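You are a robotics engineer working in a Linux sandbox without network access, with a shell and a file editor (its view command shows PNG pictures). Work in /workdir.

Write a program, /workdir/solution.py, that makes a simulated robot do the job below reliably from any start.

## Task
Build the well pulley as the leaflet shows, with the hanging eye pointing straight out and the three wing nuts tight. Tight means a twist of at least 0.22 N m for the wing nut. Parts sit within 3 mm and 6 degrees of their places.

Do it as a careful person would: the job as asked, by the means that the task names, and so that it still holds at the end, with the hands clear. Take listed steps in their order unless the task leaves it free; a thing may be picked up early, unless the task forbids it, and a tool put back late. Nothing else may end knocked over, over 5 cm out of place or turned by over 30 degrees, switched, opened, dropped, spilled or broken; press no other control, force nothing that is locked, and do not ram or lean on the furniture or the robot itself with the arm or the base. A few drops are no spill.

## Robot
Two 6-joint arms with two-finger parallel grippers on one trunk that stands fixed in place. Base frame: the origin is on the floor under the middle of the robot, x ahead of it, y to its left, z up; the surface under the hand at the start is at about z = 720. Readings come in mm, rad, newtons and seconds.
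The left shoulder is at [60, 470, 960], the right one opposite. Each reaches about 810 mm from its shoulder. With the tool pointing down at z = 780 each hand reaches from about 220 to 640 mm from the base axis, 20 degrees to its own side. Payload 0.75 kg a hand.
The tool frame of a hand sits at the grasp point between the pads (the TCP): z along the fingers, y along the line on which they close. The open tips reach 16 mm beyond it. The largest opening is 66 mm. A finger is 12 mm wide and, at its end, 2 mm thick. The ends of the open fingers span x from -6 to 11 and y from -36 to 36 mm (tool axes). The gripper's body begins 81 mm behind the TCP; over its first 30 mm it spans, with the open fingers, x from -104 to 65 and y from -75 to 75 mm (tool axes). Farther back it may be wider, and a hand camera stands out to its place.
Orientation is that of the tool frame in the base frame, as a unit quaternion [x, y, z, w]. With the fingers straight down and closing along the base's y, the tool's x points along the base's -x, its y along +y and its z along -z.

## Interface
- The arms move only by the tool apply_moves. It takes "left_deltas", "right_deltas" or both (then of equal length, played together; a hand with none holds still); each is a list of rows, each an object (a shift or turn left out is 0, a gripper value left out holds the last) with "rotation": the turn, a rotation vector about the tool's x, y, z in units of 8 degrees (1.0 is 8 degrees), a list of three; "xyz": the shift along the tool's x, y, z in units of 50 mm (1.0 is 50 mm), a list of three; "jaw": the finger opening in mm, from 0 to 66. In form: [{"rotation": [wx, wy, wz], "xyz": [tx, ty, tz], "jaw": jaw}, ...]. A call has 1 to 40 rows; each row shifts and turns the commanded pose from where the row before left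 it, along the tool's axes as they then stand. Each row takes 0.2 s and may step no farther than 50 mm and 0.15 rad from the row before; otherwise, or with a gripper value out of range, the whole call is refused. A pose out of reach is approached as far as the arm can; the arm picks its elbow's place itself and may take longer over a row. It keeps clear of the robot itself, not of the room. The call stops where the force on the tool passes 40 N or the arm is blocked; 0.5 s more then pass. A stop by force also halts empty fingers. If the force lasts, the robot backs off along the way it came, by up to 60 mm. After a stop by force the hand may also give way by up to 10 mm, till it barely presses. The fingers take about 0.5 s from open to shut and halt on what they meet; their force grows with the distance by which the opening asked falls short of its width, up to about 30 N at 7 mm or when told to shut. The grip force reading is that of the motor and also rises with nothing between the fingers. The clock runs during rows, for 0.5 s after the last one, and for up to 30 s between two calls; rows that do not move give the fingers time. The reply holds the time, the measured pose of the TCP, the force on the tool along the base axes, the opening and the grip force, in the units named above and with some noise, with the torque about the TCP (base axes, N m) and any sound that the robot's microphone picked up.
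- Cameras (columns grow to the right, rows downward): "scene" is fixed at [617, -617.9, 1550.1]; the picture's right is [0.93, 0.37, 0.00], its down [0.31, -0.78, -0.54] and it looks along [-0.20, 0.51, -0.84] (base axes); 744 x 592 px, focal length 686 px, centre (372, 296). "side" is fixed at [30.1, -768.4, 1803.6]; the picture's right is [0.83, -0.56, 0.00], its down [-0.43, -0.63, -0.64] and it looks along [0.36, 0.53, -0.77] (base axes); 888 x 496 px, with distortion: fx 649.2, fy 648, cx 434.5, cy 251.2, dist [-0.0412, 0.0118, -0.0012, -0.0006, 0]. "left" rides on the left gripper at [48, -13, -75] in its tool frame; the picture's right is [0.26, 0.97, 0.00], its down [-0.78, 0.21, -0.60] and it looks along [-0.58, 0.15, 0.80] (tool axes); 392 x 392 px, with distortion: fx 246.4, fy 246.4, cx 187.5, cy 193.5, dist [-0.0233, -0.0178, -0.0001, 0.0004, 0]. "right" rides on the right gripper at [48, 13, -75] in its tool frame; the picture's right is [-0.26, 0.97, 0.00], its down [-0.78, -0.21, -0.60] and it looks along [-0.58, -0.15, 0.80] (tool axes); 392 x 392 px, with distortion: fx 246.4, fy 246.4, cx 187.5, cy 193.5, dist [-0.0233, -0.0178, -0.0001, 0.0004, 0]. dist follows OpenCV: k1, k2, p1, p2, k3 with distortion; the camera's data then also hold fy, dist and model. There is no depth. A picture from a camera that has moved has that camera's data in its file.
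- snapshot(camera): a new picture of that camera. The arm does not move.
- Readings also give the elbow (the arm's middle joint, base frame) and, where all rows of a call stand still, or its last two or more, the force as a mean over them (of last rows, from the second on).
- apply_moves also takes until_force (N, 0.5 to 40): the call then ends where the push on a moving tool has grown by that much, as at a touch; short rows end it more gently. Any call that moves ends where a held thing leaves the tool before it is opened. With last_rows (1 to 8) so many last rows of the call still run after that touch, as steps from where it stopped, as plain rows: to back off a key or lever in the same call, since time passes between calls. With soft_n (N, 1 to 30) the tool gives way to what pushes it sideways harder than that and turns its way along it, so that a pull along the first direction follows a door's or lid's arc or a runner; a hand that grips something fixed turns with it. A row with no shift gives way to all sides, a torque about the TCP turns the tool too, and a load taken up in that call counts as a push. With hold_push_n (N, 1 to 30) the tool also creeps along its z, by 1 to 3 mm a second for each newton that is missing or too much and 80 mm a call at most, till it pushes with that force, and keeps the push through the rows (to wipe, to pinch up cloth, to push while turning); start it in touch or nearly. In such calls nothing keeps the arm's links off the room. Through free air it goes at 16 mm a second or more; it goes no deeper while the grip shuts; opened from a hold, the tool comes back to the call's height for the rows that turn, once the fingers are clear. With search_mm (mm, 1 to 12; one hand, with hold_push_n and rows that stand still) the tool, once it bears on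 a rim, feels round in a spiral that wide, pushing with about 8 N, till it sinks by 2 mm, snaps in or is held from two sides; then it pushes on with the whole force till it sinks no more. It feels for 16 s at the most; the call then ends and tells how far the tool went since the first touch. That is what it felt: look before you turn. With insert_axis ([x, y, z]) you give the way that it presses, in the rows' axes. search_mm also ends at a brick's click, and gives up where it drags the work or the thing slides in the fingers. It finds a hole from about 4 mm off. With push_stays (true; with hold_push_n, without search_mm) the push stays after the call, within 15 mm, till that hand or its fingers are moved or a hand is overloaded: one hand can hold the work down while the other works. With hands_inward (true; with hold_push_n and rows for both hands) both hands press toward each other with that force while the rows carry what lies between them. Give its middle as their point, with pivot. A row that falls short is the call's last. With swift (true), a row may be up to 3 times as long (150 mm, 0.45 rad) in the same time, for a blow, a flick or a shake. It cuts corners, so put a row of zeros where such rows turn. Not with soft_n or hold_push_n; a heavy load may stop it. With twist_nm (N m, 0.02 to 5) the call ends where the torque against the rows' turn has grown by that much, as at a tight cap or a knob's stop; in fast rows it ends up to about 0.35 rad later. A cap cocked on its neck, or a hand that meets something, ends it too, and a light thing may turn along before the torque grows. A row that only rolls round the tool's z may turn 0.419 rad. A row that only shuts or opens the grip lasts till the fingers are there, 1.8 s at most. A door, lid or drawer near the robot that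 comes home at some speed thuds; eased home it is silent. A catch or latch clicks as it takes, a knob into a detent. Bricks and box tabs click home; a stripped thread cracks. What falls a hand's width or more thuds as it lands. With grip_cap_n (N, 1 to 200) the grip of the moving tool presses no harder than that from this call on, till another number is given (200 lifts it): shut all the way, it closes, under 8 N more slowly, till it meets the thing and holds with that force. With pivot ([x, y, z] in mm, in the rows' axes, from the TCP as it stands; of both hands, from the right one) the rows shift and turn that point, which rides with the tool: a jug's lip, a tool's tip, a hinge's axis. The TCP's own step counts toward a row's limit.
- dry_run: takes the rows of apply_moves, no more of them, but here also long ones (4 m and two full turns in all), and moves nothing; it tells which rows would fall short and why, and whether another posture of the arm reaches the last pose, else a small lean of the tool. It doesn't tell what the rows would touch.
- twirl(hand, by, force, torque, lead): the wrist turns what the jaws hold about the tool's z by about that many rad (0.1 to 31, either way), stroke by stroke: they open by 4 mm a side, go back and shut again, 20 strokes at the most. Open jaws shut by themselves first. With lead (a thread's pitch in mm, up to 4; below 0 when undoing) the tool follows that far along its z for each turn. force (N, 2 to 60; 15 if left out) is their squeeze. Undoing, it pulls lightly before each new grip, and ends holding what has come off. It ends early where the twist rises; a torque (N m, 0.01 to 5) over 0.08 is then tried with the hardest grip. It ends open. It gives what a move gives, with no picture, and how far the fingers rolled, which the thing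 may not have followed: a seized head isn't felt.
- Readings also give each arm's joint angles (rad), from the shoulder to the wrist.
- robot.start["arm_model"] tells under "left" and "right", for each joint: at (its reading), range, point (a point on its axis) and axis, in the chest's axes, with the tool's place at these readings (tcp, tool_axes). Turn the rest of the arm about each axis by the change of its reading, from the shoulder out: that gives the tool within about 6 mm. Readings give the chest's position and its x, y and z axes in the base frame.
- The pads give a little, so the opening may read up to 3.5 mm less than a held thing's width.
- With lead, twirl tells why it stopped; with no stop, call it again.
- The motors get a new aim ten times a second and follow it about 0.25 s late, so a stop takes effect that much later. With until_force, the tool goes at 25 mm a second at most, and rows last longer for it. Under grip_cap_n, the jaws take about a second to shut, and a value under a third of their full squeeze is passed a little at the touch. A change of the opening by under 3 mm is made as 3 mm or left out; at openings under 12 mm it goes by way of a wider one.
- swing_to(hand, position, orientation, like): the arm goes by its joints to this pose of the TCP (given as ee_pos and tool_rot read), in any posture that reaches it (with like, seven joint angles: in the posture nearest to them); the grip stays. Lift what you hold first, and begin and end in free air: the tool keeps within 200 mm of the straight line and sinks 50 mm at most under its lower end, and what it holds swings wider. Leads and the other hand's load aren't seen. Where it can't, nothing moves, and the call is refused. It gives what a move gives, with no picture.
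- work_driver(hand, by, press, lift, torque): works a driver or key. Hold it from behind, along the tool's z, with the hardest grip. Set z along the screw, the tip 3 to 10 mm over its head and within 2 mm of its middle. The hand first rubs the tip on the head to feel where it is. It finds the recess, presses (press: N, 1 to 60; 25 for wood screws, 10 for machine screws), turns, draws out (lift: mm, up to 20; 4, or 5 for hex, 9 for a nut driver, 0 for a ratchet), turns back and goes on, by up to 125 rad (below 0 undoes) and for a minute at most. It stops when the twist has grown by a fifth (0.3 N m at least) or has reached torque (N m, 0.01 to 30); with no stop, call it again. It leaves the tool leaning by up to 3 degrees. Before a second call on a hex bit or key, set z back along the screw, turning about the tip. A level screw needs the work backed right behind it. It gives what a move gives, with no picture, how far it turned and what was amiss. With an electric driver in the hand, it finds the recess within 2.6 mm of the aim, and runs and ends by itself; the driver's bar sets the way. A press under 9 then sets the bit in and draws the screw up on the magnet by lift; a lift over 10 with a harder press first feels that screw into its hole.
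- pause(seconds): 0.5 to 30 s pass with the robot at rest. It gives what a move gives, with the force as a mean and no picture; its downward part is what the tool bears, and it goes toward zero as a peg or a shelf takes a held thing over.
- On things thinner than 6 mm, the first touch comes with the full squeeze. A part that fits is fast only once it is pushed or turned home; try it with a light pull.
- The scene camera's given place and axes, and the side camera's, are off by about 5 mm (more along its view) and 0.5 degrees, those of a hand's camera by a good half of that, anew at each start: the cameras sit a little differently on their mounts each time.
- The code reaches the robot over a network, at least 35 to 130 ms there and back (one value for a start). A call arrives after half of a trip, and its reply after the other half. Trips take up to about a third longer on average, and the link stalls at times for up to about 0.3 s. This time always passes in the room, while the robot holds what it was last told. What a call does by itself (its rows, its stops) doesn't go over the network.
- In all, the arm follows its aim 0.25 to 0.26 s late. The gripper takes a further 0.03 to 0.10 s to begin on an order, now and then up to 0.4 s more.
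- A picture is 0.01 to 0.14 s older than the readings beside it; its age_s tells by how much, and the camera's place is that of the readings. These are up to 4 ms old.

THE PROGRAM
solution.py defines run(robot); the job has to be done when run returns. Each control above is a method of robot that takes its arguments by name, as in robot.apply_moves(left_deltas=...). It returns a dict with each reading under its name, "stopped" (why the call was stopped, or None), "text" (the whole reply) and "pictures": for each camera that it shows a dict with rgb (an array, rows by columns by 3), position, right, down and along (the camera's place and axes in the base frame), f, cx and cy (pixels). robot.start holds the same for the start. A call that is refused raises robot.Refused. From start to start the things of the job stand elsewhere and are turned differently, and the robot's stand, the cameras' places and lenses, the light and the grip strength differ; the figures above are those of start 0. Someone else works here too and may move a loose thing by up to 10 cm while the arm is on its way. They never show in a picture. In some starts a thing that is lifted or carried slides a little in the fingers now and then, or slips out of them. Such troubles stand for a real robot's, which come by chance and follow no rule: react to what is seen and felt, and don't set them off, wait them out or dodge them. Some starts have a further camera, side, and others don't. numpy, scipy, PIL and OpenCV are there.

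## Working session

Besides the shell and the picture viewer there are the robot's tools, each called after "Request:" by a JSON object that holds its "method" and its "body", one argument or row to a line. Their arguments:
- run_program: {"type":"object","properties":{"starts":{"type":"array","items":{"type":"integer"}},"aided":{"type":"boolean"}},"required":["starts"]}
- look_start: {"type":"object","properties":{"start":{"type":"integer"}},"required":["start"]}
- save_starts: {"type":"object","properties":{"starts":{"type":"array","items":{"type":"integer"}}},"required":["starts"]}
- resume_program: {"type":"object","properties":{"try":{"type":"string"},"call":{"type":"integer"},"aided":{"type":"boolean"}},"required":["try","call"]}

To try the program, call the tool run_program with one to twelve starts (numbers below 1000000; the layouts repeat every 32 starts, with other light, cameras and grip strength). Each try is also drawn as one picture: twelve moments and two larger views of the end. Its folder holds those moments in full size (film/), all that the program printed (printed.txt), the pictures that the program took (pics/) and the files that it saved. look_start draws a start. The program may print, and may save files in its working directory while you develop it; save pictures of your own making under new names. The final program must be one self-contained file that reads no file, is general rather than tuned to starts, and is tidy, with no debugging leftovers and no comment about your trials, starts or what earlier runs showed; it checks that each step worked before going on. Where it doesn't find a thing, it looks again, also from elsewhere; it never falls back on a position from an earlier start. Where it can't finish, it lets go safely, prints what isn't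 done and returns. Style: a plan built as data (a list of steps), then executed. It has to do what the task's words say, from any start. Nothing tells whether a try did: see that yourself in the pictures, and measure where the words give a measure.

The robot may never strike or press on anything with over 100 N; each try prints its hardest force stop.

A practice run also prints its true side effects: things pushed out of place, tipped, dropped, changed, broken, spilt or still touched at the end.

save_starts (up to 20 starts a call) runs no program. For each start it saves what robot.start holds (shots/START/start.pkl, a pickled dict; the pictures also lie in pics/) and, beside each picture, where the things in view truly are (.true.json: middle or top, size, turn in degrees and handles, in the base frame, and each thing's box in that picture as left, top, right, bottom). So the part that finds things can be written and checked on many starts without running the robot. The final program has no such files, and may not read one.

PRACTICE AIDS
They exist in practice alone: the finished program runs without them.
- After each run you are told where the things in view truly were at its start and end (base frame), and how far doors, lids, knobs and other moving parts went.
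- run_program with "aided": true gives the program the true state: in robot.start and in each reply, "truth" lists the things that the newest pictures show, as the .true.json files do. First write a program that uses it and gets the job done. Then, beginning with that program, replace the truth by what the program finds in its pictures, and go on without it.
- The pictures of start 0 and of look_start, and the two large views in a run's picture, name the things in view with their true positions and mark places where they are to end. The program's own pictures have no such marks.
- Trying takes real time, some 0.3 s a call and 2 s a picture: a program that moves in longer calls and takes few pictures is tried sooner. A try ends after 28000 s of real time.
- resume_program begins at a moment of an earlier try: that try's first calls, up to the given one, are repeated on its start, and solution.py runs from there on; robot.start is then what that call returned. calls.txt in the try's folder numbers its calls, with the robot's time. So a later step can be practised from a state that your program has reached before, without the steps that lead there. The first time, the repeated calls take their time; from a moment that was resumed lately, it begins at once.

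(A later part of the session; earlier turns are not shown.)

```bash
cd /workdir; cat src/p9b_screwing.py src/p9c_plan.py
```

```text
# ----------------------------------------------------------------------------------------------------- screwing

THREAD = 1.25 / (2 * np.pi)     # mm for each rad
STROKE_END, LAG = 1.95, 0.78    # the wrist's roll at the end of a stroke, and how far the wings then trail the fingers
SPANNER, CLEAR = 23, 54         # openings at which the fingers drive the wings, and pass round them
# Twists in N m as they are read, friction included. The middle nut comes last and takes some of the load off the
# end nuts, so these are done up much harder than the 0.22 N m asked for.
MIDDLE_TWIST, END_TWIST = 0.39, 1.15


class Builder(Stacker):
    """Runs the wing nuts down and tightens them."""

    def roll(self, hand, to, jaw, pace=0.4, **options):
        """Sets the fingers and rolls the wrist alone. False if the roll is stopped."""
        rows, aim = [{"jaw": float(jaw)}], hand.aim
        for angle in np.linspace(aim[5], to, int(abs(to - aim[5]) / pace) + 2)[1:]:
            rows += hand.rows_for([np.r_[aim[:5], angle]])
        hand.way[5] = np.sign(to - aim[5])
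        try:
            self.send(hand, rows[:40], **options)
        except Trouble:
            return False
        return True

    def watch_nut(self, hand, seat, moved=1.0):
        nut = self.seated[seat]
        self.tracker.doubt(nut, (0.05, 0.05, 0.1, 0.001, 0.001, 0.15))
        if self.refit([self.view(hand)], self.base, np.outer(vec(0.5, 2, 6) * moved, SHOVE), 0.55) < 0.33:
            raise Trouble("the pulley is not where it was seen")

    def run_down(self, seat):
        """Drives a nut round with the fingers beside its wings, half a turn a stroke, till it meets the strap."""
        hand, nut, point, stops = self.nearer_hand(self.stud(seat)), self.seated[seat], Z * 12, 0

        def tool(yaw, roll):
            return upright_tool(hand, self.stud(seat, np.clip(nut.pose.p[2] + 14, 58, 64)), yaw, point, roll)

        self.reach_for(hand, nut, lambda: tool(self.where(nut).yaw, -1.2), CLEAR, 18)
        for _ in range(22):
            # The joints would creep on toward aims that still lead them.
            if hand.way[:3].any():
                self.relax(hand, 0)
            near = nut.pose.p[2] < seat.height + 1.7
            wings = hand.q[5] - wrap(self.where(nut).yaw - hand.tool.yaw, np.pi)
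            free = self.roll(hand, STROKE_END, SPANNER, 0.12 if near else 0.4, twist_nm=0.1)
            stops = 0 if free else stops + 1
            turned = max(hand.q[5] - LAG - wings, 0)
            nut.pose = nut.pose.turned(rot(-Z * turned)).shifted(-Z * THREAD * turned)
            spare = self.base.pose.into(hand.tool.out(Z * 16))[2] - CLEAR / 2 * np.sin(hand.tool.tilt) - seat.height
            if spare < 2:
                self.rise(hand, 3.5 - spare)
                self.relax(hand, 0)
            self.roll(hand, STROKE_END - np.pi - LAG if free else hand.q[5] - LAG, CLEAR)
            self.watch_nut(hand, seat, 1 if free else 6)
            if stops and nut.pose.p[2] < seat.height + 2 * min(stops, 2):
                return self.rise(hand, 25)
            if stops == 3:
                break
            self.settle(hand, tool(hand.tool.yaw if free else self.where(nut).yaw, hand.q[5] if free else -1.2), point, (1.3, 2), 3)
        raise Trouble("the nut does not run down")

    def hand_for(self, seat):
        """The hand on the side of the pulley where a stud is; the nearer one for the middle."""
        return self.nearer_hand(self.base.pose.out(X * seat.along * 5))

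    def steady(self, hand):
        """Grips the drilled strap by the end that is nearer to a hand, which leans well away from the other studs."""
        if self.helper is hand:
            return
        self.recover()
        room, outward = self.room(), np.pi * (self.base.pose.into(hand.shoulder)[0] < 0)

        def tool(lean):
            end, R = self.base.pose @ flat(Z * 41, outward), hand_axes(self.base.pose.yaw + outward, -lean)
            return Pose(end.out(X * 82) - R @ PAD, R)

        lean = min(np.arange(29, 51, 3) * DEG, key=lambda each: hand.strain(tool(each)) + room.crowding(tool(each), [60]) - 8 * each)
        self.reach_for(hand, self.base, lambda: tool(lean), 62, 25)
        self.set_jaw(hand, 0)
        if abs(hand.width - 43.7) > 3.5:
            raise Trouble(f"the fingers shut to {hand.width} mm on the drilled strap")
        self.relax(hand, 0)
        self.tracker.doubt(self.base, 1.5 * SHOVE)
        self.helper = hand

    def on_hub(self, hand, seat, roll):
        """The pose in which a hand grips the hub of a nut, close behind the wings, with its wrist near a roll."""
        halfway = upright_tool(hand, self.stud(seat, seat.height + 8.3), self.where(self.seated[seat]).yaw - 0.65, PAD, roll)
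        return halfway.turned(rot(Z * 0.35), self.stud(seat))

    def stroke(self, hand, seat, start):
        """How far a hand can turn from a pose about a stud, till it is out of reach or close to the other hand."""
        room = self.room()
        for turn in np.arange(0, 3, 0.1):
            tool = start.turned(rot(-Z * turn), self.stud(seat))
            if not hand.reaches(hand.solve(tool)) or room.gap(BODY, tool) < 12:
                break
        return turn - 0.1

    def wrench(self, hand, seat, roll, tight):
        """Grips a nut by its hub and turns against the wings, till it takes a twist or the stroke ends. Returns the twist."""
        nut, twists, turn = self.seated[seat], [0.0], 0.0
        self.reach_for(hand, nut, lambda: self.on_hub(hand, seat, roll), 27, 17)
        self.set_jaw(hand, 0)
        if not 12 < hand.width < 22:
            raise Trouble(f"the fingers shut to {hand.width} mm on the nut's hub")
        self.relax(hand, 0)
        start, stroke = hand.tool, self.stroke(hand, seat, hand.tool)
        while turn < stroke and np.mean(twists[-2:]) < tight:
            turn = min(turn + np.clip(0.3 * (tight - twists[-1]), 0.025, 0.14 if twists[-1] < 0.3 else 0.09), stroke)
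            self.follow(hand, [hand.solve(start.turned(rot(-Z * turn), self.stud(seat)))], rest=2, free=False)
            twists.append(-hand.torque @ hand.tool.axis)
        nut.pose = nut.pose.turned(rot(-Z * max(turn - twists[-1] / 2, 0)))
        self.relax(hand, 0)
        self.set_jaw(hand, 30)
        self.rise(hand, 40)
        self.watch_nut(hand, seat, 2)
        self.measure(seat, hand)
        return np.mean(twists[-2:])

    def tighten(self, seat):
        """Turns a nut till it is tight, while the other hand holds the pulley. Either hand may turn the middle nut."""
        hand, tight = self.hand_for(seat), MIDDLE_TWIST if seat is WHEEL_NUT else END_TWIST
        self.recover()
        if not self.measure(seat):
            raise Trouble("the nut is not seen on its stud")
        for strokes in range(8):
            self.steady(self.other(hand))
            start = max((self.on_hub(hand, seat, roll) for roll in (-1.6, 1.6)), key=lambda each: self.stroke(hand, seat, each))
            if seat is WHEEL_NUT and self.stroke(hand, seat, start) < 0.65 - 0.05 * strokes:
                hand = self.other(hand)
                continue
            twist = self.wrench(hand, seat, hand.solve(start)[5], tight)
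            if twist >= tight:
                print(f"The nut has taken a twist of {twist:.2f} N m.")
                return
        raise Trouble("the nut does not come tight")

    def check_pulley(self):
        """Looks at the whole pulley and measures each part against its seat."""
        self.recover()
        self.look_at([self.stud(seat, 25) for seat in NUTS], 170)
        for seat, thing in self.seated.items():
            turned = max(thing.pose.tilt, abs(thing.pose.yaw) * (seat is EYE))
            if norm(thing.pose.p - seat.pose().p) > 3 or turned > 6 * DEG:
                raise Trouble(f"the {seat.kind} is {norm(thing.pose.p - seat.pose().p):.1f} mm and {turned / DEG:.0f} degrees off")

    def withdraw(self):
        self.recover()
        for hand in self.hands.values():
            self.park(hand)


# ------------------------------------------------------------------------------------------------------ the plan

@dataclass(frozen=True)
class Step:
    """One step of the job: its aim, and the builder's methods that reach and check it, with their arguments."""
    aim: str
    methods: tuple
    arguments: tuple = ()

    def do(self, builder):
        for method in self.methods:
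            getattr(builder, method)(*self.arguments)


PLAN = [
    Step("find the kit", ("survey",)),
    Step("lay the studded strap on the mat", ("lay_out",)),
    Step("put a washer on the middle stud", ("fit",), (LOW_WASHER,)),
    Step("put the bush on the middle stud", ("fit",), (BUSH,)),
    Step("put the wheel on the bush", ("fit",), (WHEEL,)),
    Step("put the second washer on the middle stud", ("fit",), (HIGH_WASHER,)),
    Step("put the sleeve on one end stud", ("fit",), (SLEEVE,)),
    Step("put the eye on the other end stud", ("fit",), (EYE,)),
    Step("put the drilled strap on the studs", ("fit",), (TOP_STRAP,)),
    Step("bring the drilled strap right down", ("bed_strap",)),
    Step("point the eye straight out", ("aim_eye",), (1.5,)),
    Step("run a wing nut down over the eye", ("fit", "run_down"), (EYE_NUT,)),
    Step("run a wing nut down over the wheel", ("fit", "run_down"), (WHEEL_NUT,)),
    Step("run a wing nut down over the sleeve", ("fit", "run_down"), (SLEEVE_NUT,)),
    Step("see that the eye still points straight out", ("aim_eye",), (3.5,)),
    Step("tighten the nut over the eye", ("tighten",), (EYE_NUT,)),
    Step("tighten the nut over the sleeve", ("tighten",), (SLEEVE_NUT,)),
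    Step("tighten the nut over the wheel", ("tighten",), (WHEEL_NUT,)),
    Step("check the pulley", ("check_pulley",)),
]
TRIES = 7


def succeeds(*actions):
    """Runs some actions; says what went wrong, if anything did."""
    try:
        for action in actions:
            action()
    except Exception as trouble:
        print(f"  {trouble}")
        return False
    return True


def carry_out(step, builder):
    for attempt in range(TRIES):
        if succeeds(*[builder.look_again] * (attempt > 0), lambda: step.do(builder)):
            return True
        if not any(succeeds(builder.recover) for _ in range(3)):
            succeeds(builder.give_up_holds)
    return False


def run(robot):
    builder = Builder(robot)
    left = list(PLAN)
    while left and carry_out(left[0], builder):
        print(f"Done: {left.pop(0).aim}.")
    any(succeeds(builder.withdraw) for _ in range(3))
    if left:
        print("Not done: " + "; ".join(step.aim for step in left) + ".")
```

```bash
cd /workdir; cat src/p7_scout.py
```

```text
KINDS = ["mat", "parts board", "wheel board", "leaflet", "studded strap", "drilled strap", "wheel", "eye", "washer",
         "washer", "bush", "sleeve", "nut", "nut", "nut"]
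HOMES = {"mat": KINDS[4:5], "wheel board": KINDS[5:7], "parts board": KINDS[7:]}
# Places from which the left hand surveys the table (the right one mirrors them): x, y, yaw and tilt in degrees.
RASTERS = [[(410, 430, -10, -5), (440, 290, 30, -5), (320, 270, -20, -5), (320, 110, 10, -5), (440, 120, -30, -5),
            (390, 150, -25, 22)],
           [(310, 430, 20, -5), (450, 380, -50, -10), (380, 250, 0, 10), (450, 190, 50, -10), (340, 40, -10, 5),
            (420, 60, 0, 22)]]
WORK_AREA = vec(250, -540), vec(690, 520)
LOW_LEVELS, HIGH_LEVELS = (1, 8, 16), (25, 35, 47)
LARGE = ("studded strap", "drilled strap", "wheel")
FLAT = vec(1.5, 1.5, 0.1, 0.1, 0.1, 1.5)     # how free a thing is in its shifts and turns while it rests
KEEP = 0
PLAIN = 0.12        # the merit from which a sighting counts


class Scout(Rig):
    """Moves the hands about the room and finds the things in it."""

    def __init__(self, robot):
        super().__init__(robot, KINDS)
        self.mat, self.parts_board, self.wheel_board, self.leaflet, self.base = self.tracker.things[:5]
        self.shunned = []
        self.places = [Z * 0]     # where parts have been seen for sure
        self.refuted = []         # and where a closer look has shown none
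        self.overviews = 0
        self.helper = None        # a hand that keeps its place while the other one works

    def other(self, hand):
        return self.left if hand is self.right else self.right

    def all(self, kind):
        return [thing for thing in self.tracker.things if thing.kind == kind]

    def held(self, hand):
        return next((thing for thing in self.tracker.known() if thing.holder is hand), None)

    def with_parts(self, thing):
        return [thing] + [part for part in self.tracker.known() if part.holder is thing]

    def support(self, thing):
        """How much of the outline of a thing and the parts on it the last pictures bore out, as far as they showed it."""
        parts = self.with_parts(thing)
        return (1 + sum(part.shown * part.support for part in parts)) / (1 + sum(part.shown for part in parts))

    def refit(self, views, thing, doubts, good=0.45):
        """Fits pictures with ever more doubt about a thing till the fit is good, and keeps the best. Returns its support."""
        before, fits = self.tracker.state(), []
        for doubt in doubts:
            self.tracker.restore(before)
            self.tracker.doubt(thing, doubt)
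            self.tracker.update(views)
            fits.append((self.support(thing) - 0.04 * len(fits), self.tracker.state()))
            if self.support(thing) > good:
                break
        self.tracker.restore(max(fits, key=lambda fit: fit[0])[1])
        return self.support(thing)

    def others(self, but):
        """The known things, but for one and what it carries."""
        return [thing for thing in self.tracker.known() if but is None or but not in (thing, thing.holder)]

    def room(self, *without):
        """The known things. Beyond them to both sides, the table is taken to be cluttered."""
        pairs = [(thing.shape, self.where(thing)) for thing in self.tracker.known()
                 if not isinstance(thing.holder, Hand) and thing not in without]
        pairs.append((SHAPES["stand"], flat(Z * TABLE)))
        if self.helper:
            tool = self.helper.tool
            pairs += [(BODY, tool)] + [(shape, tool @ flat(Y * side * self.helper.width / 2)) for side, shape in FINGERS.items()]
        for side, board in ((1, self.wheel_board), (-1, self.parts_board)):
            if board.pose is not None:
                edge = max(side * board.pose.p[1] + 90, *(side * place[1] for place in self.places)) + 110
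                pairs.append((SHAPES["clutter"], flat((board.pose.p[0] + 200, side * edge, TABLE), np.pi * (side < 0))))
        return Room(pairs, self.shunned)

    # Moving about

    def go(self, hand, q, jaw=None):
        thing = self.held(hand)
        # At full reach the shoulder barely lifts the studded strap, so that is carried low and slowly.
        care = {"clearance": 4, "pace": 8} if thing is self.base else {}
        self.follow(hand, plan_way(hand, self.room(), q, thing and (thing.shape, thing.pose), **care), jaw)

    def park(self, hand):
        home = vec(0.25 if hand is self.right else -0.25, -0.25, 2.0, 0, 1.35, 0)
        if np.abs(hand.q - home).max() > 0.15:
            self.go(hand, home)

    def travel(self, hand, tool, jaw=None):
        """Takes a hand to a pose in free air or to a little short of it, with the other one out of the way unless it helps."""
        if not self.helper:
            self.park(self.other(hand))
        postures = (hand.solve(tool.shifted(-level(heading(tool.p - hand.shoulder)) * short)) for short in range(0, 13, 3))
        q = next(filter(hand.reaches, postures), None)
        try:
            if q is None:
                raise Trouble(f"the {hand.name} hand cannot reach {tool.p.round()}")
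            self.go(hand, q, jaw)
        except Trouble:
            self.shunned.append(tool)
            raise

    def rise(self, hand, height):
        """Lifts a hand straight up, and draws it in where the arm would come out straight."""
        goal = hand.tool.shifted(Z * height)
        for _ in range(12):
            if hand.reaches(hand.solve(goal)):
                break
            goal = goal.shifted(-Z * height / 20 - 2 * level(hand.q[0]))
        self.straight(hand, goal, 6)
        if hand.tool.p[2] < goal.p[2] - 8:
            self.straight(hand, goal, 6)

    # Finding

    def look_at(self, points, distance, but=None, hands=None):
        """Pictures of some points, each from another side; they also correct what is known of the other things."""
        views, sights = [], []
        for point in points:
            hand, tool, sight = plan_look(hands or self.hands.values(), self.room(but), point, distance, sights[-2:])
            if hand is not None:
                self.travel(hand, tool, None if self.held(hand) else 66)
                views.append(self.look(hand, self.others(but)))
                sights.append(sight)
        return views

    def look_over(self, centre, but=None):
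        """Pictures of the table about a place, each time from other sides."""
        middle, turn = vec(*centre[:2], TABLE + 10), 0.6 * self.overviews
        self.overviews += 1
        return self.look_at([middle + 100 * level(turn + angle * DEG) for angle in (-135, -45, 45, 135)] + [middle], 215, but)

    def raster(self, number):
        views = []
        for hand, side in ((self.left, 1), (self.right, -1)):
            for x, y, yaw, tilt in RASTERS[number % len(RASTERS)]:
                self.travel(hand, Pose(vec(x, side * y, 930), hand_axes(side * yaw * DEG, tilt * DEG)), 66)
                views.append(self.view(hand))
        return views

    def balance(self, views):
        """Balances the colours of each camera and of its views by the table, which is most of what is bright in them."""
        for hand in self.hands.values():
            own = [view for view in views if view.name == hand.name]
            pixels = np.vstack([view.rgb[::4, ::4].reshape(-1, 3) for view in own])
            gains = TABLE_COLOUR / np.median(pixels[pixels.mean(1) > np.percentile(pixels.mean(1), 65)], 0)
            gains /= gains.mean() ** KEEP
            hand.gains = hand.gains * gains
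            for view in own:
                view.develop(view.rgb, gains)

    def search(self, views, low, high, cell, but=None, on_top=False):
        """A search that passes over the known things; on_top, it also takes in what lies on the large parts."""
        grounds = [thing.pose.out(thing.shape.solids[0]) for thing in self.tracker.known() if thing.kind in GROUNDS]
        search = Search(views, low, high, cell, grounds=grounds, lit=but is not None and but.dark)
        for thing in self.others(but):
            if on_top and thing.kind in LARGE:
                search.taken.append((thing.shape, self.where(thing)))
            elif thing.kind not in GROUNDS and not isinstance(thing.holder, Hand):
                search.cover(thing.shape, self.where(thing))
        return search

    def find_grounds(self, views):
        """Finds the boards, which calibrate the arms, and then the leaflet and the mat."""
        def accept(thing, sighting, least, doubt):
            if sighting.merit < least:
                raise Trouble(f"the {thing.kind} is not to be seen")
            self.tracker.put(thing, sighting.pose, vec(doubt, doubt, 0.1, 0.001, 0.001, doubt / 180))

        def fit(thing, hand, least, rough=False):
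            self.tracker.update([view for view in views if view.name == hand.name], [thing], rough)
            if thing.support < least:
                raise Trouble(f"the pictures do not agree on where the {thing.kind} is")

        search = Search(views, *WORK_AREA, 4, 60)
        for board, hand, span in ((self.parts_board, self.right, (-500, -50)), (self.wheel_board, self.left, (50, 500))):
            accept(board, search.find_ground(board.kind, *span), 0.3, 20)
            fit(board, hand, 0.6, rough=True)
        self.tracker.update(views, [])
        accept(self.leaflet, find_leaflet(views), 0.7, 0)
        search = Search(views, *WORK_AREA, 4, 60)
        search.cover(self.leaflet.shape, self.leaflet.pose)
        accept(self.mat, search.find_ground("mat", -200, 200), 0.3, 8)
        for hand in (self.right, self.left):
            fit(self.mat, hand, 0.5)
        self.tracker.update(views, [])
        accept(self.leaflet, find_leaflet(views), 0.7, 0)

    def adopt(self, thing, pose, views, freedom=1):
        """Starts to track a thing that has been sighted. A small one that seems about to stand on the ground does so."""
        spread, view = vec(1, 1, 1, *[1.2 / thing.shape.radius] * 3), min(views, key=lambda view: norm(view.pose.p - pose.p))
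        if thing.shape.radius < 30 and min(pose.tilt, np.pi - pose.tilt * (thing.kind != "nut")) < 22 * DEG:
            top = pose.out(Z * thing.shape.corners[:, 2].max() * (pose.axis[2] > 0))
            pose, spread[3:5] = pose.turned(swing(pose.axis, Z * np.sign(pose.axis[2])), top), 0.015
            corners = pose.out(thing.shape.corners)
            foot = corners[corners[:, 2] < corners[:, 2].min() + 1]
            rise = min(self.room(thing).height(foot) - foot[:, 2], key=abs)
            if abs(rise) < 8:
                pose, spread[2] = pose.shifted((top - view.pose.p) * rise / (top - view.pose.p)[2]), 0.3
        if thing is self.base:
            pose = pose @ flat(Z * 0, np.pi * (pose.yaw > 0))
            if self.on_mat(pose):
                pose, spread[2:5] = flat((*pose.p[:2], TABLE + 5), pose.yaw), (0.1, 0.001, 0.001)
        self.tracker.put(thing, pose, spread * freedom, seen_by=view)

    def on_mat(self, pose):
        ends = self.mat.pose.into(pose.out(np.outer((-PITCH, PITCH), X)))
        return bool(np.all(np.abs(ends[:, :2]) < (132, 75)) and pose.tilt < 3 * DEG and pose.p[2] < TABLE + 8.5)

    def find_parts(self, things, views, low, high, levels=LOW_LEVELS):
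        """Searches pictures for those of some things that are missing."""
        search = self.search(views, low, high, 1.5)
        for kind in dict.fromkeys(thing.kind for thing in things):
            missing = [thing for thing in things if thing.kind == kind and thing.pose is None]
            for sighting in search.sightings(kind, 2 * len(missing) + 3, levels) if missing else []:
                if missing and sighting.merit > PLAIN and not overlaps(kind, sighting.pose, search.taken):
                    self.adopt(missing.pop(), sighting.pose, views)
                    search.cover(SHAPES[kind], sighting.pose)
                    self.places.append(sighting.pose.p)

    def survey(self):
        """Finds the mat, the boards, the leaflet and the parts about them."""
        for number in range(3):
            views = self.raster(number)
            self.balance(views)
            saved = self.tracker.state()
            try:
                self.find_grounds(views)
                break
            except Trouble:
                self.tracker.restore(saved)
                if number == 2:
                    raise
        for home, kinds in HOMES.items():
            centre, things = self.all(home)[0].pose.p, [thing for thing in self.tracker.things if thing.kind in kinds]
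            near = views + (self.look_over(centre) if home == "parts board" else [])
            self.tracker.update(views, [])
            self.find_parts(things, near, centre - (165, 165, 0), centre + (165, 165, 0))
            for thing in things:
                thing.lost_at = centre
        for thing in self.tracker.things:
            # A part that is still missing is looked for again when its turn comes.
            with suppress(Trouble):
                if thing.pose is None:
                    self.locate(thing)

    def lose(self, thing):
        thing.lost_at = self.where(thing).out(thing.shape.centre)
        thing.pose = thing.holder = None

    def inspect(self, thing):
        """Looks closely where a loose thing is thought to be, and takes its pose anew. False if it isn't there."""
        expected, centre, radius = thing.pose, thing.pose.out(thing.shape.centre), thing.shape.radius
        lowest = thing.pose.out(thing.shape.corners)[:, 2].min() - TABLE
        on_top = any(other.shape.distance(self.where(other).into(centre[None]))[0] < min(radius, 25)
                     for other in self.others(thing) if other.kind in LARGE)
        views, dim = [], thing.dark and self.mat.shape.distance(self.mat.pose.into(vec(*centre[:2], TABLE)[None]))[0] < 5
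        for count in (2, 1):
            views += self.look_at([centre] * (len(views) + count), 130 + radius, thing)[len(views):]
            if not views:
                break
            search = self.search(views, centre - 23, centre + 23, 0.75 if radius < 30 else 1.5, thing, on_top)
            found = search.sightings(thing.kind, 4, [max(lowest + change, 0) for change in (-4, 1)], leaning=True)
            found = [sighting for sighting in found[:2] + [search.refine(thing.kind, expected)] if sighting.merit > 0.7 * PLAIN]
            # Black on the mat shows so faintly that it has to be taken to rest there.
            resting = search.sightings(thing.kind, 5, [5], freedom=FLAT) if dim else []
            before, fits = self.tracker.state(), []
            for sighting, freedom, margin in ([(each, 1, 0.1 if each.merit > PLAIN else 0.3) for each in found]
                                              + [(each, FLAT, 0.17) for each in resting]):
                self.adopt(thing, sighting.pose, views, freedom)
                self.tracker.update(views, [thing])
                if thing.support > thing.least_support + margin:
                    fits.append((thing.support + sighting.merit, self.tracker.state()))
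                self.tracker.restore(before)
            if fits:
                self.tracker.restore(max(fits, key=lambda fit: fit[0])[1])
                self.places.append(thing.pose.p)
                return True
        self.lose(thing)
        return False

    def candidates(self, thing, views, area, last):
        """Sightings of a missing thing: the plain ones as they are found, and then the best of the faint ones."""
        def promise(sighting):
            place = sighting.pose.out(thing.shape.centre)
            remote = norm(place - last) > 220 and all(ground.shape.distance(ground.pose.into(place[None]))[0] > 80
                                                      for ground in (self.mat, self.parts_board, self.wheel_board))
            return sighting.merit - 0.4 * PLAIN * sum(norm(place - other) < 12 for other in self.refuted) - remote

        faint = []
        for levels, on_top in ((LOW_LEVELS, False), (HIGH_LEVELS, True), (LOW_LEVELS, True)):
            found = sorted(self.search(views, *area, 1.5, thing, on_top).sightings(thing.kind, 9, levels), key=promise)
            for _ in range(2):
                if found and promise(found[-1]) > PLAIN:
                    yield found.pop()
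            faint += found
        for _ in range(3):
            faint.sort(key=promise)
            if faint and promise(faint[-1]) > 0.3 * PLAIN:
                yield faint.pop()

    def locate(self, thing):
        """Makes sure where a loose thing is: where it was last seen, near there or anywhere on the table."""
        if thing.pose is not None and self.inspect(thing):
            return
        last = thing.lost_at
        for number in range(3):
            views = self.raster(number) if number else self.look_over(last)
            for sighting in self.candidates(thing, views, WORK_AREA if number else (last - 165, last + 165), last):
                self.adopt(thing, sighting.pose, views)
                if self.inspect(thing):
                    return
                self.refuted.append(sighting.pose.out(thing.shape.centre))
        thing.lost_at = last
        raise Trouble(f"the {thing.kind} is nowhere to be seen")
```

```bash
cd /workdir; ls runs | tail -12; cat runs/032_start324/printed.txt | head -60; ls runs/032_start324; ls dev | head -120; cat dev/mk.sh; cat dev/col.py
```

```text
031_start193
031_start194
031_start198
031_start201
032_start320
032_start323
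032_start324
032_start327
032_start337
032_start340
032_start341
032_start348
Done: find the kit.
Done: lay the studded strap on the mat.
Done: put a washer on the middle stud.
Done: put the bush on the middle stud.
  the hand cannot bring the wheel to its stud as it holds it
Done: put the wheel on the bush.
Done: put the second washer on the middle stud.
Done: put the sleeve on one end stud.
Done: put the eye on the other end stud.
  the drilled strap does not go on to its stud
  no grip takes the drilled strap to its stud
  no grip takes the drilled strap to its stud
  no grip takes the drilled strap to its stud
  no grip takes the drilled strap to its stud
  no grip takes the drilled strap to its stud
  no grip takes the drilled strap to its stud
Not done: put the drilled strap on the studs; bring the drilled strap right down; point the eye straight out; run a wing nut down over the eye; run a wing nut down over the wheel; run a wing nut down over the sleeve; see that the eye still points straight out; tighten the nut over the eye; tighten the nut over the sleeve; tighten the nut over the wheel; check the pulley.
calls.txt
film
film.png
pics
printed.txt
solution.py
an1.py
build.py
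cal1.py
col.py
e1.py
e2.py
e3.py
ed1.py
ed10.py
ed2.py
ed3.py
ed4.py
ed5.py
ed6.py
ed7.py
ed8.py
ed9.py
f1.py
f2.py
f3.py
f4.py
fit0.py
harness.py
joints.py
kin.py
lib.py
mk.sh
offline.py
ortho0.py
q.py
q2.py
q20.py
q21.py
q22.py
q23.py
q24.py
q25.py
q26.py
q27.py
q28.py
q29.py
q3.py
q30.py
q31.py
q32.py
q33.py
q34.py
q35.py
q36.py
q37.py
q38.py
q39.py
q4.py
q40.py
q41.py
q42.py
q43.py
q44.py
q45.py
q46.py
q47.py
q48.py
q49.py
q5.py
q50.py
q51.py
q52.py
q53.py
q6.py
q7.py
q8.py
r39.sh
ramp.py
rv.py
shapefit.py
sub.py
t.py
t1.py
vis0.py
#!/bin/bash
# mk.sh experiment.py : builds a throw-away solution.py that imports the core from a build folder
cd /workdir
B=tmp/b$(date +%s); mkdir -p $B
cat src/p*.py > $B/core.py; cp dev/harness.py $B/
cp $B/core.py tmp/core.py
( echo "import sys; sys.path.insert(0,'/workdir/$B')"; echo "from harness import *"; cat $1 ) > solution.py
python3 -c "import ast;ast.parse(open('solution.py').read())" && python3 solution.py
from rv import *
def layout(s):
    T={}
    for f in glob.glob(f'/workdir/shots/{s%32}/pics/*.true.json'):
        for t in json.load(open(f))['things']: T.setdefault(t['name'],{})[tuple(t['centre'])]=t
    return {k:list(v.values()) for k,v in T.items()}
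def pic(f):
    j=json.load(open(f[:-3]+'json'));j['rgb']=cv2.imread(f)[...,::-1].copy();return j
def files(d,h): return sorted((f for f in glob.glob(d+f'/pics/*_{h}.png') if '/000_' not in f),key=lambda f:int(f.split('/')[-1].split('_')[0]))
def dirs():
    seen={}
    for d in sorted(glob.glob('/workdir/runs/0*')):
        if int(d.split('/')[-1][:3])>=19 and len(files(d,'left'))>=6 and len(files(d,'right'))>=6: seen[int(d.split('start')[-1])]=d
    return seen
def frame(t): return flat((*t['centre'][:2],TABLE),t['yaw']*DEG)
if __name__=='__main__':
  out={}
  g=np.array([(a,b,0) for a in np.linspace(-1,1,25) for b in np.linspace(-1,1,25)])
  for s,d in dirs().items():
    T=layout(s)
    if not all(k in T for k in ('wheel board','small parts board','rubber work mat')): print('skip',s);continue
    for h,b in (('left','wheel board'),('right','small parts board')):
        B,M=frame(T[b][0]),frame(T['rubber work mat'][0])
        P={'wood':B.out(g*(75,80,0)+Z*9),'mat':M.out(g*(115,62,0)+Z*5)}
        t=np.array([(x,y,TABLE) for x in range(330,600,8) for y in range(-480,480,8)],float)
        for n in ('wheel board','small parts board','rubber work mat'): t=t[(np.abs(frame(T[n][0]).into(t))[:,:2]>vec(*T[n][0]['size'][:2])/2+20).any(1)]
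        P['table']=t[t[:,0]<M.p[0]+60]
        C={k:[] for k in P};allpx=[]
        for f in files(d,h)[:6]:
            v=View(h,pic(f),None,None);sm=cv2.GaussianBlur(v.rgb,(0,0),1)
            for k,p in P.items():
                u=v.pixels(p[v.shows(p)]).round().astype(int);C[k].append(sm[u[:,1],u[:,0]])
        C={k:np.vstack(c).astype(float) for k,c in C.items()}
        w=C['wood'];wm=np.log(w[:,0]+14)-np.log(w[:,2]+14);rd=np.log(w[:,0]+14)-np.log(w[:,1]+14);w=w[(w.mean(1)>60)&(rd<.35)&(wm>np.percentile(wm,35))]
        t=C['table'];t=t[t.mean(1)>np.percentile(t.mean(1),50)]
        m=C['mat'];m=m[(m.mean(1)>np.percentile(m.mean(1),35))&(m.mean(1)<np.percentile(m.mean(1),75))]
        out[s,h]=[np.median(x,0) for x in (t,w,m)]
  pickle.dump(out,open('/workdir/tmp/col.pkl','wb'))
def allf(d): return sorted((f for f in glob.glob(d+'/pics/*.png') if '/000_' not in f),key=lambda f:int(f.split('/')[-1].split('_')[0]))
```

```bash
cd /workdir; cat exp/full.py dev/exp/full.py 2>/dev/null; ls dev/exp exp 2>/dev/null; cat dev/sub.py dev/build.py; cat dev/stub*.py 2>/dev/null | head -220
```

```text
def run(robot): dev_run(robot)
exp:
e1.py
e10.py
e11.py
e2.py
e3.py
e4.py
e5.py
e6.py
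e7.py
e8.py
e9.py
full.py
hold.py
shake.py
strip.py
torque.py
two.py
import glob
def sub(f,a,b,n=1):
    f=glob.glob(f'/workdir/src/{f}*')[0] if '/' not in f else f
    s=open(f).read();assert s.count(a)>=1,(f,a);assert n==0 or s.count(a)==1,('many',f,a);open(f,'w').write(s.replace(a,b))
def cut(f,a,b,new):
    "replace from the start of a up to the start of b"
    f=glob.glob(f'/workdir/src/{f}*')[0] if '/' not in f else f
    s=open(f).read();i=s.index(a);j=s.index(b,i+1) if b else len(s);open(f,'w').write(s[:i]+new+s[j:])
import glob,sys
def source(upto='p9'):
    return ''.join(open(f).read() for f in sorted(glob.glob('/workdir/src/p*.py')) if f.split('/')[-1][:2]<=upto)
if __name__=='__main__':
    s=source(sys.argv[1] if len(sys.argv)>1 else 'p9')
    for f in sys.argv[2:]: s+='\n\n'+open(f).read()
    open('/workdir/solution.py','w').write(s)
```

```bash
cd /workdir; cat dev/harness.py dev/rv.py; echo ------; grep -l "plan_transfer\|rearrange" dev/*.py; cat runs/032_start324/calls.txt | awk 'NR>0' | wc -l; cat dev/q52.py | head -80
```

```text
# development harness: imported by the throw-away solution.py
import pickle,os,time,sys,io
import core
from core import *
np.set_printoptions(precision=1,suppress=True,linewidth=200)
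KIND={'rubber work mat':('mat',2),'small parts board':('parts board',12),'wheel board':('wheel board',9),'studded strap':('studded strap',28),'drilled strap':('drilled strap',2),'nylon washer':('washer',2),'brass bush':('bush',13),'spacer sleeve':('sleeve',18),'pulley wheel':('wheel',13),'hanging eye':('eye',0),'wing nut':('nut',10),'leaflet':('leaflet',0)}
class Spy:
    """counts calls and logs replies"""
    def __init__(s,robot,n=0):
        s.r=robot;s.start=robot.start;s.Refused=robot.Refused;s.n=n;s.log=[]
    def __getattr__(s,k):
        f=getattr(s.r,k)
        def g(**kw):
            r=f(**kw);s.n+=1
            s.log.append((s.n,k,kw,{a:b for a,b in r.items() if a not in('pictures','text')}))
            if any(w in r['text'] for w in('heard','sound','microphone')) and LOG: log('   SOUND',s.n,r['text'][-120:].replace('\n',' '))
            if 'truth' in r: s.truth=r['truth']
            return r
        return g
class P(pickle.Pickler):
    def persistent_id(s,o):
        for k,v in SHAPES.items():
            if o is v: return k
        if isinstance(o,Spy): return '@robot'
class U(pickle.Unpickler):
    robot=None
    def persistent_load(s,k): return s.robot if k=='@robot' else SHAPES[k]
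def save(rig,name,*extra):
    with open(f'cp_{name}.pkl','wb') as f: P(f).dump((rig.robot.n,rig,extra))
    print('checkpoint',name,'call',rig.robot.n)
def load(path,robot=None):
    u=U(open(path,'rb'));u.robot=Spy(robot) if robot else None
    n,rig,extra=u.load()
    if robot: rig.robot.n=n
    return (rig,*extra)
def truth_things(robot):
    seen={}
    return [t for t in robot.start['truth'] if t['name'] in KIND]
def from_truth(robot,cls=None):
    robot=Spy(robot);T=truth_things(robot)
    rig=(cls or Rig)(robot,[KIND[t['name']][0] for t in T])
    for th,t in zip(rig.tracker.things,T):
        if t['tilt']>1: continue
        p=vec(*t['centre']);p[2]=t['foot_top_z'][0] if t['tilt']==0 else p[2]-KIND[t['name']][1]
        if th.kind=='leaflet': p=p-rot(Z*t['yaw']*DEG)@Y*96.5
        rig.tracker.put(th,flat(p,t['yaw']*DEG),(1,1,.1,.001,.001,.01) if t['tilt']==0 else (1,1,1,.02,.02,.02))
    return rig
def kind(rig,k): return [t for t in rig.tracker.things if t.kind==k]
def overlay(v,pairs,z=2,roi=None,mask=False):
    im=cv2.resize(v.rgb,None,fx=z,fy=z,interpolation=cv2.INTER_CUBIC)
    if mask: im[cv2.resize(v.free,im.shape[1::-1],interpolation=0)==0,2]=120
    for i,(sh,p) in enumerate(pairs):
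        e=edges_in(v,sh,p,[x for j,x in enumerate(pairs) if j!=i])
        for x,y in np.rint((e.pixels+.5)*z-.5).astype(int):
            if x>=0 and y>=0: im[y:y+1,x:x+2]=(0,255,0)
    if roi is not None:
        c,h=roi;u=np.clip(np.rint(v.pixels(np.array(c,float))*z).astype(int),h,np.array(im.shape[1::-1])-h);im=im[u[1]-h:u[1]+h,u[0]-h:u[0]+h]
    return im
def tile(ims,n,f='/workdir/tmp/a.png'):
    h=max(i.shape[0] for i in ims);w=max(i.shape[1] for i in ims)
    W=np.zeros((h*((len(ims)+n-1)//n),w*n,3),np.uint8)
    for i,im in enumerate(ims): W[i//n*h:i//n*h+im.shape[0],i%n*w:i%n*w+im.shape[1]]=im
    cv2.imwrite(f,W[...,::-1])
SHOTS=[]
def shot(rig,hand,things=None,fit=True):
    v=rig.look(hand,things) if fit else rig.view(hand)
    pairs=[(t.kind,rig.where(t)) for t in rig.tracker.known()]
    v._ridges=None;del v.colour
    SHOTS.append((v,pairs,hand.tool))
    return v
def dump(rig):
    pickle.dump((SHOTS,rig.robot.log),open('shots.pkl','wb'))
def tr(rig,name): return [(t['centre'],t['yaw'],t['tilt']) for t in rig.robot.truth if name in t['name']]
def joint_move(rig,hand,goal,**kw):
    q=hand.solve(goal);assert hand.reaches(q),q
    n=np.abs((q-hand.q)*vec(550,550,400,200,200,150)).max()/28
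    rig.follow(hand,[hand.q+(q-hand.q)*s for s in eased(n)],**kw)

import copy,builtins,traceback
LOG=None;T0=time.time()
def log(*a):
    LOG.write(' '.join(str(x) for x in a).replace('np.float64','')+'\n');LOG.flush()
def near_truth(rig,thing):
    T=[t for t in getattr(rig.robot,'truth',None) or [] if KIND.get(t['name'],[0])[0]==thing.kind]
    if not T or thing.pose is None: return ''
    c=rig.where(thing).out(thing.shape.centre);t=min(T,key=lambda t:norm(vec(*t['centre'])-c))
    return 'TRUE%s y%.0f t%s'%(np.array(t['centre']).astype(int),t['yaw'],t['tilt'])
def desc(rig,t):
    if t.pose is None: return t.kind+' None'
    p=rig.where(t);return '%s %s y%.0f t%.0f s%.2f %s'%(t.kind,p.out(t.shape.centre).round().astype(int),p.yaw/DEG,p.tilt/DEG,t.support,near_truth(rig,t))
def rel(rig,t,seat):
    p=rig.base.pose.inv()@rig.where(t);return '%s y%.0f t%.1f s%.2f'%(p.p-X*seat.along,p.yaw/DEG,p.tilt/DEG,t.support)
class Dev(Builder):
    def L(s,*a): log('[%d|%d]'%(s.robot.n,len(SHOTS)),*a)
    def view(s,hand):
        v=Builder.view(s,hand);w=copy.copy(v);w._ridges=w.colour=w.rgb=w.free=w.gain=w._lit=None
        SHOTS.append([w,[(t.kind,s.where(t)) for t in s.tracker.known()],hand.tool,s.robot.n]);s.last_view=v;return v
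    def reshot(s,hand):
        SHOTS[-1][0].pose=s.last_view.pose;SHOTS[-1][1:3]=[(t.kind,s.where(t)) for t in s.tracker.known()],hand.tool
    def look(s,hand,things=None):
        v=Builder.look(s,hand,things);s.reshot(hand);return v
    def refit(s,views,thing,*a):
        r=Builder.refit(s,views,thing,*a)
        if views and views[-1] is s.last_view: s.tracker.aim(s.last_view);s.reshot(s.hands[s.last_view.name])
        if r<.45 and thing.holder is None: s.L('  refit',thing.kind,'s%.2f'%r)
        return r
    def check_hold(s,hand,thing):
        p=thing.pose
        try: return Builder.check_hold(s,hand,thing)
        finally:
            if thing.holder is hand:
                c=thing.shape.centre;d=norm(p.out(c)-thing.pose.out(c));a=between(p.axis,thing.pose.axis)/DEG
                if d>1.5 or a>4 or thing.support<.55: s.L('  hold moved %.1f mm %.0f deg s%.2f w%.1f'%(d,a,thing.support,hand.width))
    def survey(s):
        Builder.survey(s)
        for t in s.tracker.things[4:]: s.L('  ',desc(s,t))
    def inspect(s,thing):
        r=Builder.inspect(s,thing);s.L(' inspect',desc(s,thing));return r
    def look_over(s,*a):
        s.L(' look_over');return Builder.look_over(s,*a)
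    def raster(s,n):
        s.L(' raster',n);return Builder.raster(s,n)
    def plan(s,thing,goals,limit=12.):
        t0=time.process_time();p=Builder.plan(s,thing,goals,limit)
        s.L(' plan',len(goals.costs),'%.1fs'%(time.process_time()-t0),p and '%s cost %.2f w%d tilt %.0f rise %.1f'%(p.hand.name,p.cost,p.grip.width,between((thing.pose@p.like@p.grip.tool).axis,-Z)/DEG,p.rise));return p
    def take(s,thing,plan,*a):
        Builder.take(s,thing,plan,*a);s.L(' took w%.1f'%plan.hand.width,desc(s,thing))
    def let_go(s,hand,thing):
        s.L(' let go',desc(s,thing),'F%.0f handtilt %.0f'%(hand.force[2],between(hand.tool.axis,-Z)/DEG));Builder.let_go(s,hand,thing)
    def put_on(s,hand,thing,seat):
        s.putting=thing,seat
        try: Builder.put_on(s,hand,thing,seat)
        finally: s.putting=None
    putting=None
    def lower(s,hand,*a):
        r=Builder.lower(s,hand,*a)
        if s.putting: s.L('  lowered left %.1f F%.0f'%(r,hand.force[2]),rel(s,*s.putting))
        elif r>1.5: s.L('  lowered left %.1f F%.0f'%(r,hand.force[2]))
        return r
    def measure(s,seat,hand=None):
        r=Builder.measure(s,seat,hand);t=s.seated[seat];s.L(' measure',bool(hand),rel(s,t,seat),near_truth(s,t));s.reshot(hand or s.right);return r
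    def press_home(s,seat): s.L(' PRESS');Builder.press_home(s,seat)
    def roll(s,hand,to,jaw,*a,**k):
        r=Builder.roll(s,hand,to,jaw,*a,**k)
        if jaw==SPANNER or not r: s.rolled='q5 %.2f T%.2f w%.1f %s'%(hand.q[5],-hand.torque@hand.tool.axis,hand.width,s.reply['stopped'] or '')
        if not r: s.L('  roll',jaw,s.rolled)
        return r
    rolled=''
    def watch_nut(s,hand,seat,*a):
        try: Builder.watch_nut(s,hand,seat,*a)
        finally: t=s.seated[seat];s.L('  nut',rel(s,t,seat),near_truth(s,t),s.rolled[:22],'base y%.0f'%(s.base.pose.yaw/DEG));s.rolled=''
    twists={}
    def steady(s,hand):
        was=s.helper is hand;Builder.steady(s,hand)
        if not was: s.L(' steady',hand.name,'w%.1f lean %.0f'%(hand.width,between(hand.tool.axis,-Z)/DEG),s.base.pose.into(hand.tool.out(PAD)),'F',hand.force,desc(s,s.base))
    def wrench(s,hand,seat,roll,tight):
        n=len(s.robot.log)
        try:
            t=Builder.wrench(s,hand,seat,roll,tight);s.twists.setdefault(seat,[]).append(round(float(t),2));return t
        finally:
            h=hand.name;R=[r for _,k,_,r in s.robot.log[n:] if k=='apply_moves' and r[h+'_finger_force']>5]
            s.L('  wrench',seat.along,h,'tilt %.0f'%(between(hand.tool.axis,-Z)/DEG),' '.join('%.0f/%.2f/%.0f/%.0f'%(r[h+'_joint angles'][-1]/DEG,-vec(*r[h+'_wrist_torque'])@hand.read(r).axis,r[h+'_ft_force'][2],r[h+'_grip_width']) for r in R),desc(s,s.base))
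    def rearrange(s,thing,seat,lying):
        s.L(' rearrange',lying);return Builder.rearrange(s,thing,seat,lying)
    def shake(s,hand):
        Builder.shake(s,hand);s.L(' shake w%.1f'%hand.width,[t['foot_top_z'] for t in getattr(s.robot,'truth',[]) if t['name']=='drilled strap'])
    def bed_strap(s):
        try: Builder.bed_strap(s)
        finally: t=s.seated[TOP_STRAP];s.L(' bedded',t.pose.out(np.outer((-PITCH,PITCH),X))[:,2],near_truth(s,t),[t['foot_top_z'] for t in getattr(s.robot,'truth',[]) if t['name']=='drilled strap'])
    def nudge(s,thing):
        s.L(' NUDGE');Builder.nudge(s,thing);s.L(' nudged',desc(s,thing))
    def recover(s):
        s.L(' recover');Builder.recover(s)
def dev_run(robot,plan=None,cls=None,rig=None):
    """the program's own run, with a logging builder"""
    global LOG
    LOG=open('log.txt','w');spy=rig.robot if rig else Spy(robot);made=[];troubles=[]
    def make(r):
        made.append(rig or (cls or Dev)(r));return made[0]
    def say(t):
        made[0].L(('TROUBLE'+t if t[0]==' ' else t),'t%.0f cpu%.0f wall%.0f'%(made[0].reply.get('time',0),time.process_time(),time.time()-T0))
        if sys.exc_info()[0] not in (None,Trouble): log(traceback.format_exc());troubles.append(traceback.format_exc()[-300:])
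        if t[0]==' ': troubles.append('%d:%s'%(spy.n,t.strip()[:70]))
        if t[:3]=='Not': troubles.append(t[:60])
    core.Builder,core.print=make,say
    if plan: core.PLAN=plan
    try: core.run(spy)
    except Exception:
        log(traceback.format_exc());troubles.append(traceback.format_exc()[-500:])
    finally:
        dump(made[0]);print('calls',spy.n,'cpu %.0f'%time.process_time(),troubles[:12],{s.along:t for s,t in made[0].twists.items()})
def truth_now(rig,*names):
    return [(t['name'].split()[-1],t['centre'],t['yaw'],t['tilt']) for t in rig.robot.truth if any(n in t['name'] for n in names)]
import sys;sys.path[:0]=['/workdir/tmp','/workdir/dev']
from harness import *
import glob
def rundir(n,s): return '/workdir/runs/%03d_start%d'%(n,s)
def shots(d):
    S,log=pickle.load(open(d+'/shots.pkl','rb'));F=sorted((f for f in glob.glob(d+'/pics/*.png') if '/000_' not in f),key=lambda f:int(f.split('/')[-1].split('_')[0]))
    for s,f in zip(S[len(S)-len(F):] if len(F)<len(S) else S,F[-len(S):]): s.append(f)
    return S,log
def picture(d,S):
    v=S[0];v.rgb=cv2.imread(S[4])[...,::-1].copy();v.free=np.ones(v.rgb.shape[:2],np.uint8);return v
def crop(d,S,z=2,half=None,kind=None,pairs=True,pt=vec(2,0,20)):
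    v=picture(d,S);c=S[2].out(pt)
    if kind: c=min((p.out(SHAPES[k].centre) for k,p in S[1] if k==kind),key=lambda p:norm(v.pixels(p)-190)+1000*(v.pose.into(p)[2]<0))
    return overlay(v,[(SHAPES[k],p) for k,p in S[1]] if pairs else [],z,(c,half) if half else None)
def show(items,z=2,n=4,half=None,**k):
    "items: (run, start, [shot numbers as in the log]) ..."
    ims=[]
    for r,s,idx in items:
        d=rundir(r,s);S=shots(d)[0]
        ims+=[crop(d,S[i-1],z,half,**k) for i in idx]
    tile(ims,n)
def calls(r,s,a,b,h='right'):
    for n,k,kw,x in shots(rundir(r,s))[1]:
        if a<=n<=b and k=='apply_moves':
            m=[key for key in kw if 'deltas' in key][0];h=m.split('_')[0]
            print(n,h[0],len(kw[m]),x[h+'_ee_pos'],'F',x[h+'_ft_force'],'w',x[h+'_grip_width'],np.round(x[h+'_joint angles'],2)[[0,1,3,4,5,6]].tolist(),(x['stopped'] or '')[:50])
def aims(r,s,a,b,h='right'):
    "commanded joints against measured ones, call by call"
    st=pickle.load(open(glob.glob(f'/workdir/shots/{s%32}/start.pkl')[0],'rb'));arm=Arm(st,h);cmd=None
    for n,k,kw,x in shots(rundir(r,s))[1]:
        if cmd is None: cmd=arm.read(st)
        if k!='apply_moves' or h+'_deltas' not in kw: continue
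        path=[]
        for row in kw[h+'_deltas']:
            cmd=cmd@Pose(vec(*row.get('xyz',(0,0,0)))*50,rot(vec(*row.get('rotation',(0,0,0)))*8*DEG));path.append(arm.inverse(cmd))
        q=arm.inverse(arm.read(x))
        if a<=n<=b:
            i=int(x['stopped'].split('row ')[1].split()[0])-1 if x['stopped'] and 'row ' in x['stopped'] else -1
            print(n,len(path),'q',(q/DEG).round(1),'aim-q',((path[i]-q)/DEG).round(1),'F',x[h+'_ft_force'],'w',x[h+'_grip_width'],(x['stopped'] or '')[11:70])
        if x['stopped']: cmd=arm.read(x)
import json
class Fake:
    Refused=RuntimeError
    def __init__(s,start): s.start=start
def start_of(d):
    if os.path.exists(d+'/start.pkl'): return pickle.load(open(d+'/start.pkl','rb'))
    return pickle.load(open('/workdir/shots/%d/start.pkl'%(int(d.split('start')[-1])%32),'rb'))
def refeed(rig,s):
    "a view rebuilt from a logged shot"
    w=s[0];pic=dict(rgb=cv2.imread(s[4])[...,::-1].copy(),position=w.pose.p,right=w.pose.R[:,0],down=w.pose.R[:,1],along=w.pose.R[:,2],f=w.f[0],fy=w.f[1],cx=w.middle[0]+.5,cy=w.middle[1]+.5,dist=w.dist)
    for n,h in rig.hands.items(): rig._note_joints(h,w.joints[n])
    v=View(w.name,pic,w.joints,w.jaws);rig.tracker.mask_fingers(v);return v
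def truths(L,upto=1e9):
    T={}
    for n,k,kw,x in L:
        if n<=upto:
            for t in x.get('truth',[]): T[t['name']]=t
    return T
def rig_at(r,st,shot,cls=None):
    "a builder whose things lie as at a logged shot"
    d=rundir(r,st);S,L=shots(d);rig=(cls or Builder)(Fake(start_of(d)));used=[]
    for k,p in S[shot-1][1]:
        t=next(t for t in rig.tracker.things if t.kind==k and t not in used);used.append(t);t.pose=p
    return rig
def rig_full(r,st,shot,cls=None,seats=()):
    "a builder as at a logged shot: arm errors fitted to the logged camera poses, parts on seats held by the base"
    d=rundir(r,st);S,L=shots(d);rig=rig_at(r,st,shot,cls);T=rig.tracker
    for t in T.things:
        if t.pose is not None: T.put(t,t.pose,(.5,.5,.2,.003,.003,.005))
    for name in rig.hands:
        mine=[s[0] for s in S[:shot] if s[0].name==name][-14:]
        for it in range(3):
            cov=T.cov.copy()
            for w in mine:
                v=copy.copy(w);tw=T.aim(v);rows=twist_about_origin(-v.pose.p)@tw
                for i in range(6):
                    T.aim(v);miss=np.r_[w.pose.p-v.pose.p,rotvec(w.pose.R@v.pose.R.T)]
                    T._take_in(rows[i],miss[i],(1.5,.4*DEG)[i>2])
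            if it<2: T.cov=cov
    for seat in seats:
        t=min((t for t in rig.all(seat.kind) if t.holder is None and t.pose is not None),key=lambda t:norm(t.pose.p-rig.stud(seat,seat.height)))
        T.put(t,rig.base.pose.inv()@t.pose,SEATED/2,rig.base);rig.seated[seat]=t
    return rig,S,L
STACK=[LOW_WASHER,BUSH,WHEEL,HIGH_WASHER,SLEEVE,EYE,TOP_STRAP]
def scatter(series,w=260,h=260,title=''):
    "series: (x,y,colour)"
    im=np.full((h,w,3),255,np.uint8);xs=np.concatenate([s[0] for s in series]);ys=np.concatenate([s[1] for s in series])
    x0,x1=np.percentile(xs,(.5,99.5));y0,y1=np.percentile(ys,(.5,99.5))
    f=lambda x,y:(int(10+(x-x0)/(x1-x0+1e-9)*(w-20)),int(h-20-(y-y0)/(y1-y0+1e-9)*(h-40)))
    cv2.line(im,f(x0,0),f(x1,0),(200,200,200));cv2.line(im,f(0,y0),f(0,y1),(200,200,200))
    for X_,Y_,c in series:
        for x,y in zip(X_,Y_): cv2.circle(im,f(x,y),1,c,-1)
    cv2.putText(im,'%s y %.2f..%.2f'%(title,y0,y1),(3,12),0,.4,(0,0,0));cv2.putText(im,'x %.2f..%.2f'%(x0,x1),(3,h-4),0,.4,(0,0,0));cv2.rectangle(im,(0,0),(w-1,h-1),(0,0,0))
    return im
------
dev/ed3.py
dev/ed4.py
dev/ed5.py
dev/harness.py
dev/q2.py
dev/q27.py
1045
from rv import *
import q49
for st in map(int,sys.argv[2:]):
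    d=rundir(int(sys.argv[1]),st);S,L=shots(d);first,hist=q49.total(int(sys.argv[1]),st)
    arm={h:Arm(start_of(d),h) for h in('left','right')};H={i:{n:a for n,a,z in hist[i]} for i in hist};base=None;prev=-9
    for n,k,kw,x in L:
        b=[t for t in x.get('truth',[]) if t['name']=='studded strap']
        if b: base=b[0]
        if base is None or k!='apply_moves': continue
        for h in arm:
            if h+'_deltas' in kw and x[h+'_finger_force']>5 and x[h+'_grip_width']<20:
                i=int(round((vec(*x[h+'_ee_pos'])-base['centre'])@level(base['yaw']*DEG)/75))
                if i==0 and n in H.get(0,{}) and H[0][n]<-1500:
                    if n>prev+1: print('\n',st,n,h,end=': ')
                    prev=n;T=-vec(*x[h+'_wrist_torque'])@arm[h].read(x).axis
                    if T>.17 and n<(1430,1570)[st>185] or 1715<n<1825 and st<185 and T>.17: print('%d/%.2f/%.0f,%.0f,%.0f/w%.1f'%(-H[0][n]-2160,T,*x[h+'_ft_force'],x[h+'_grip_width']),end=' ')
```

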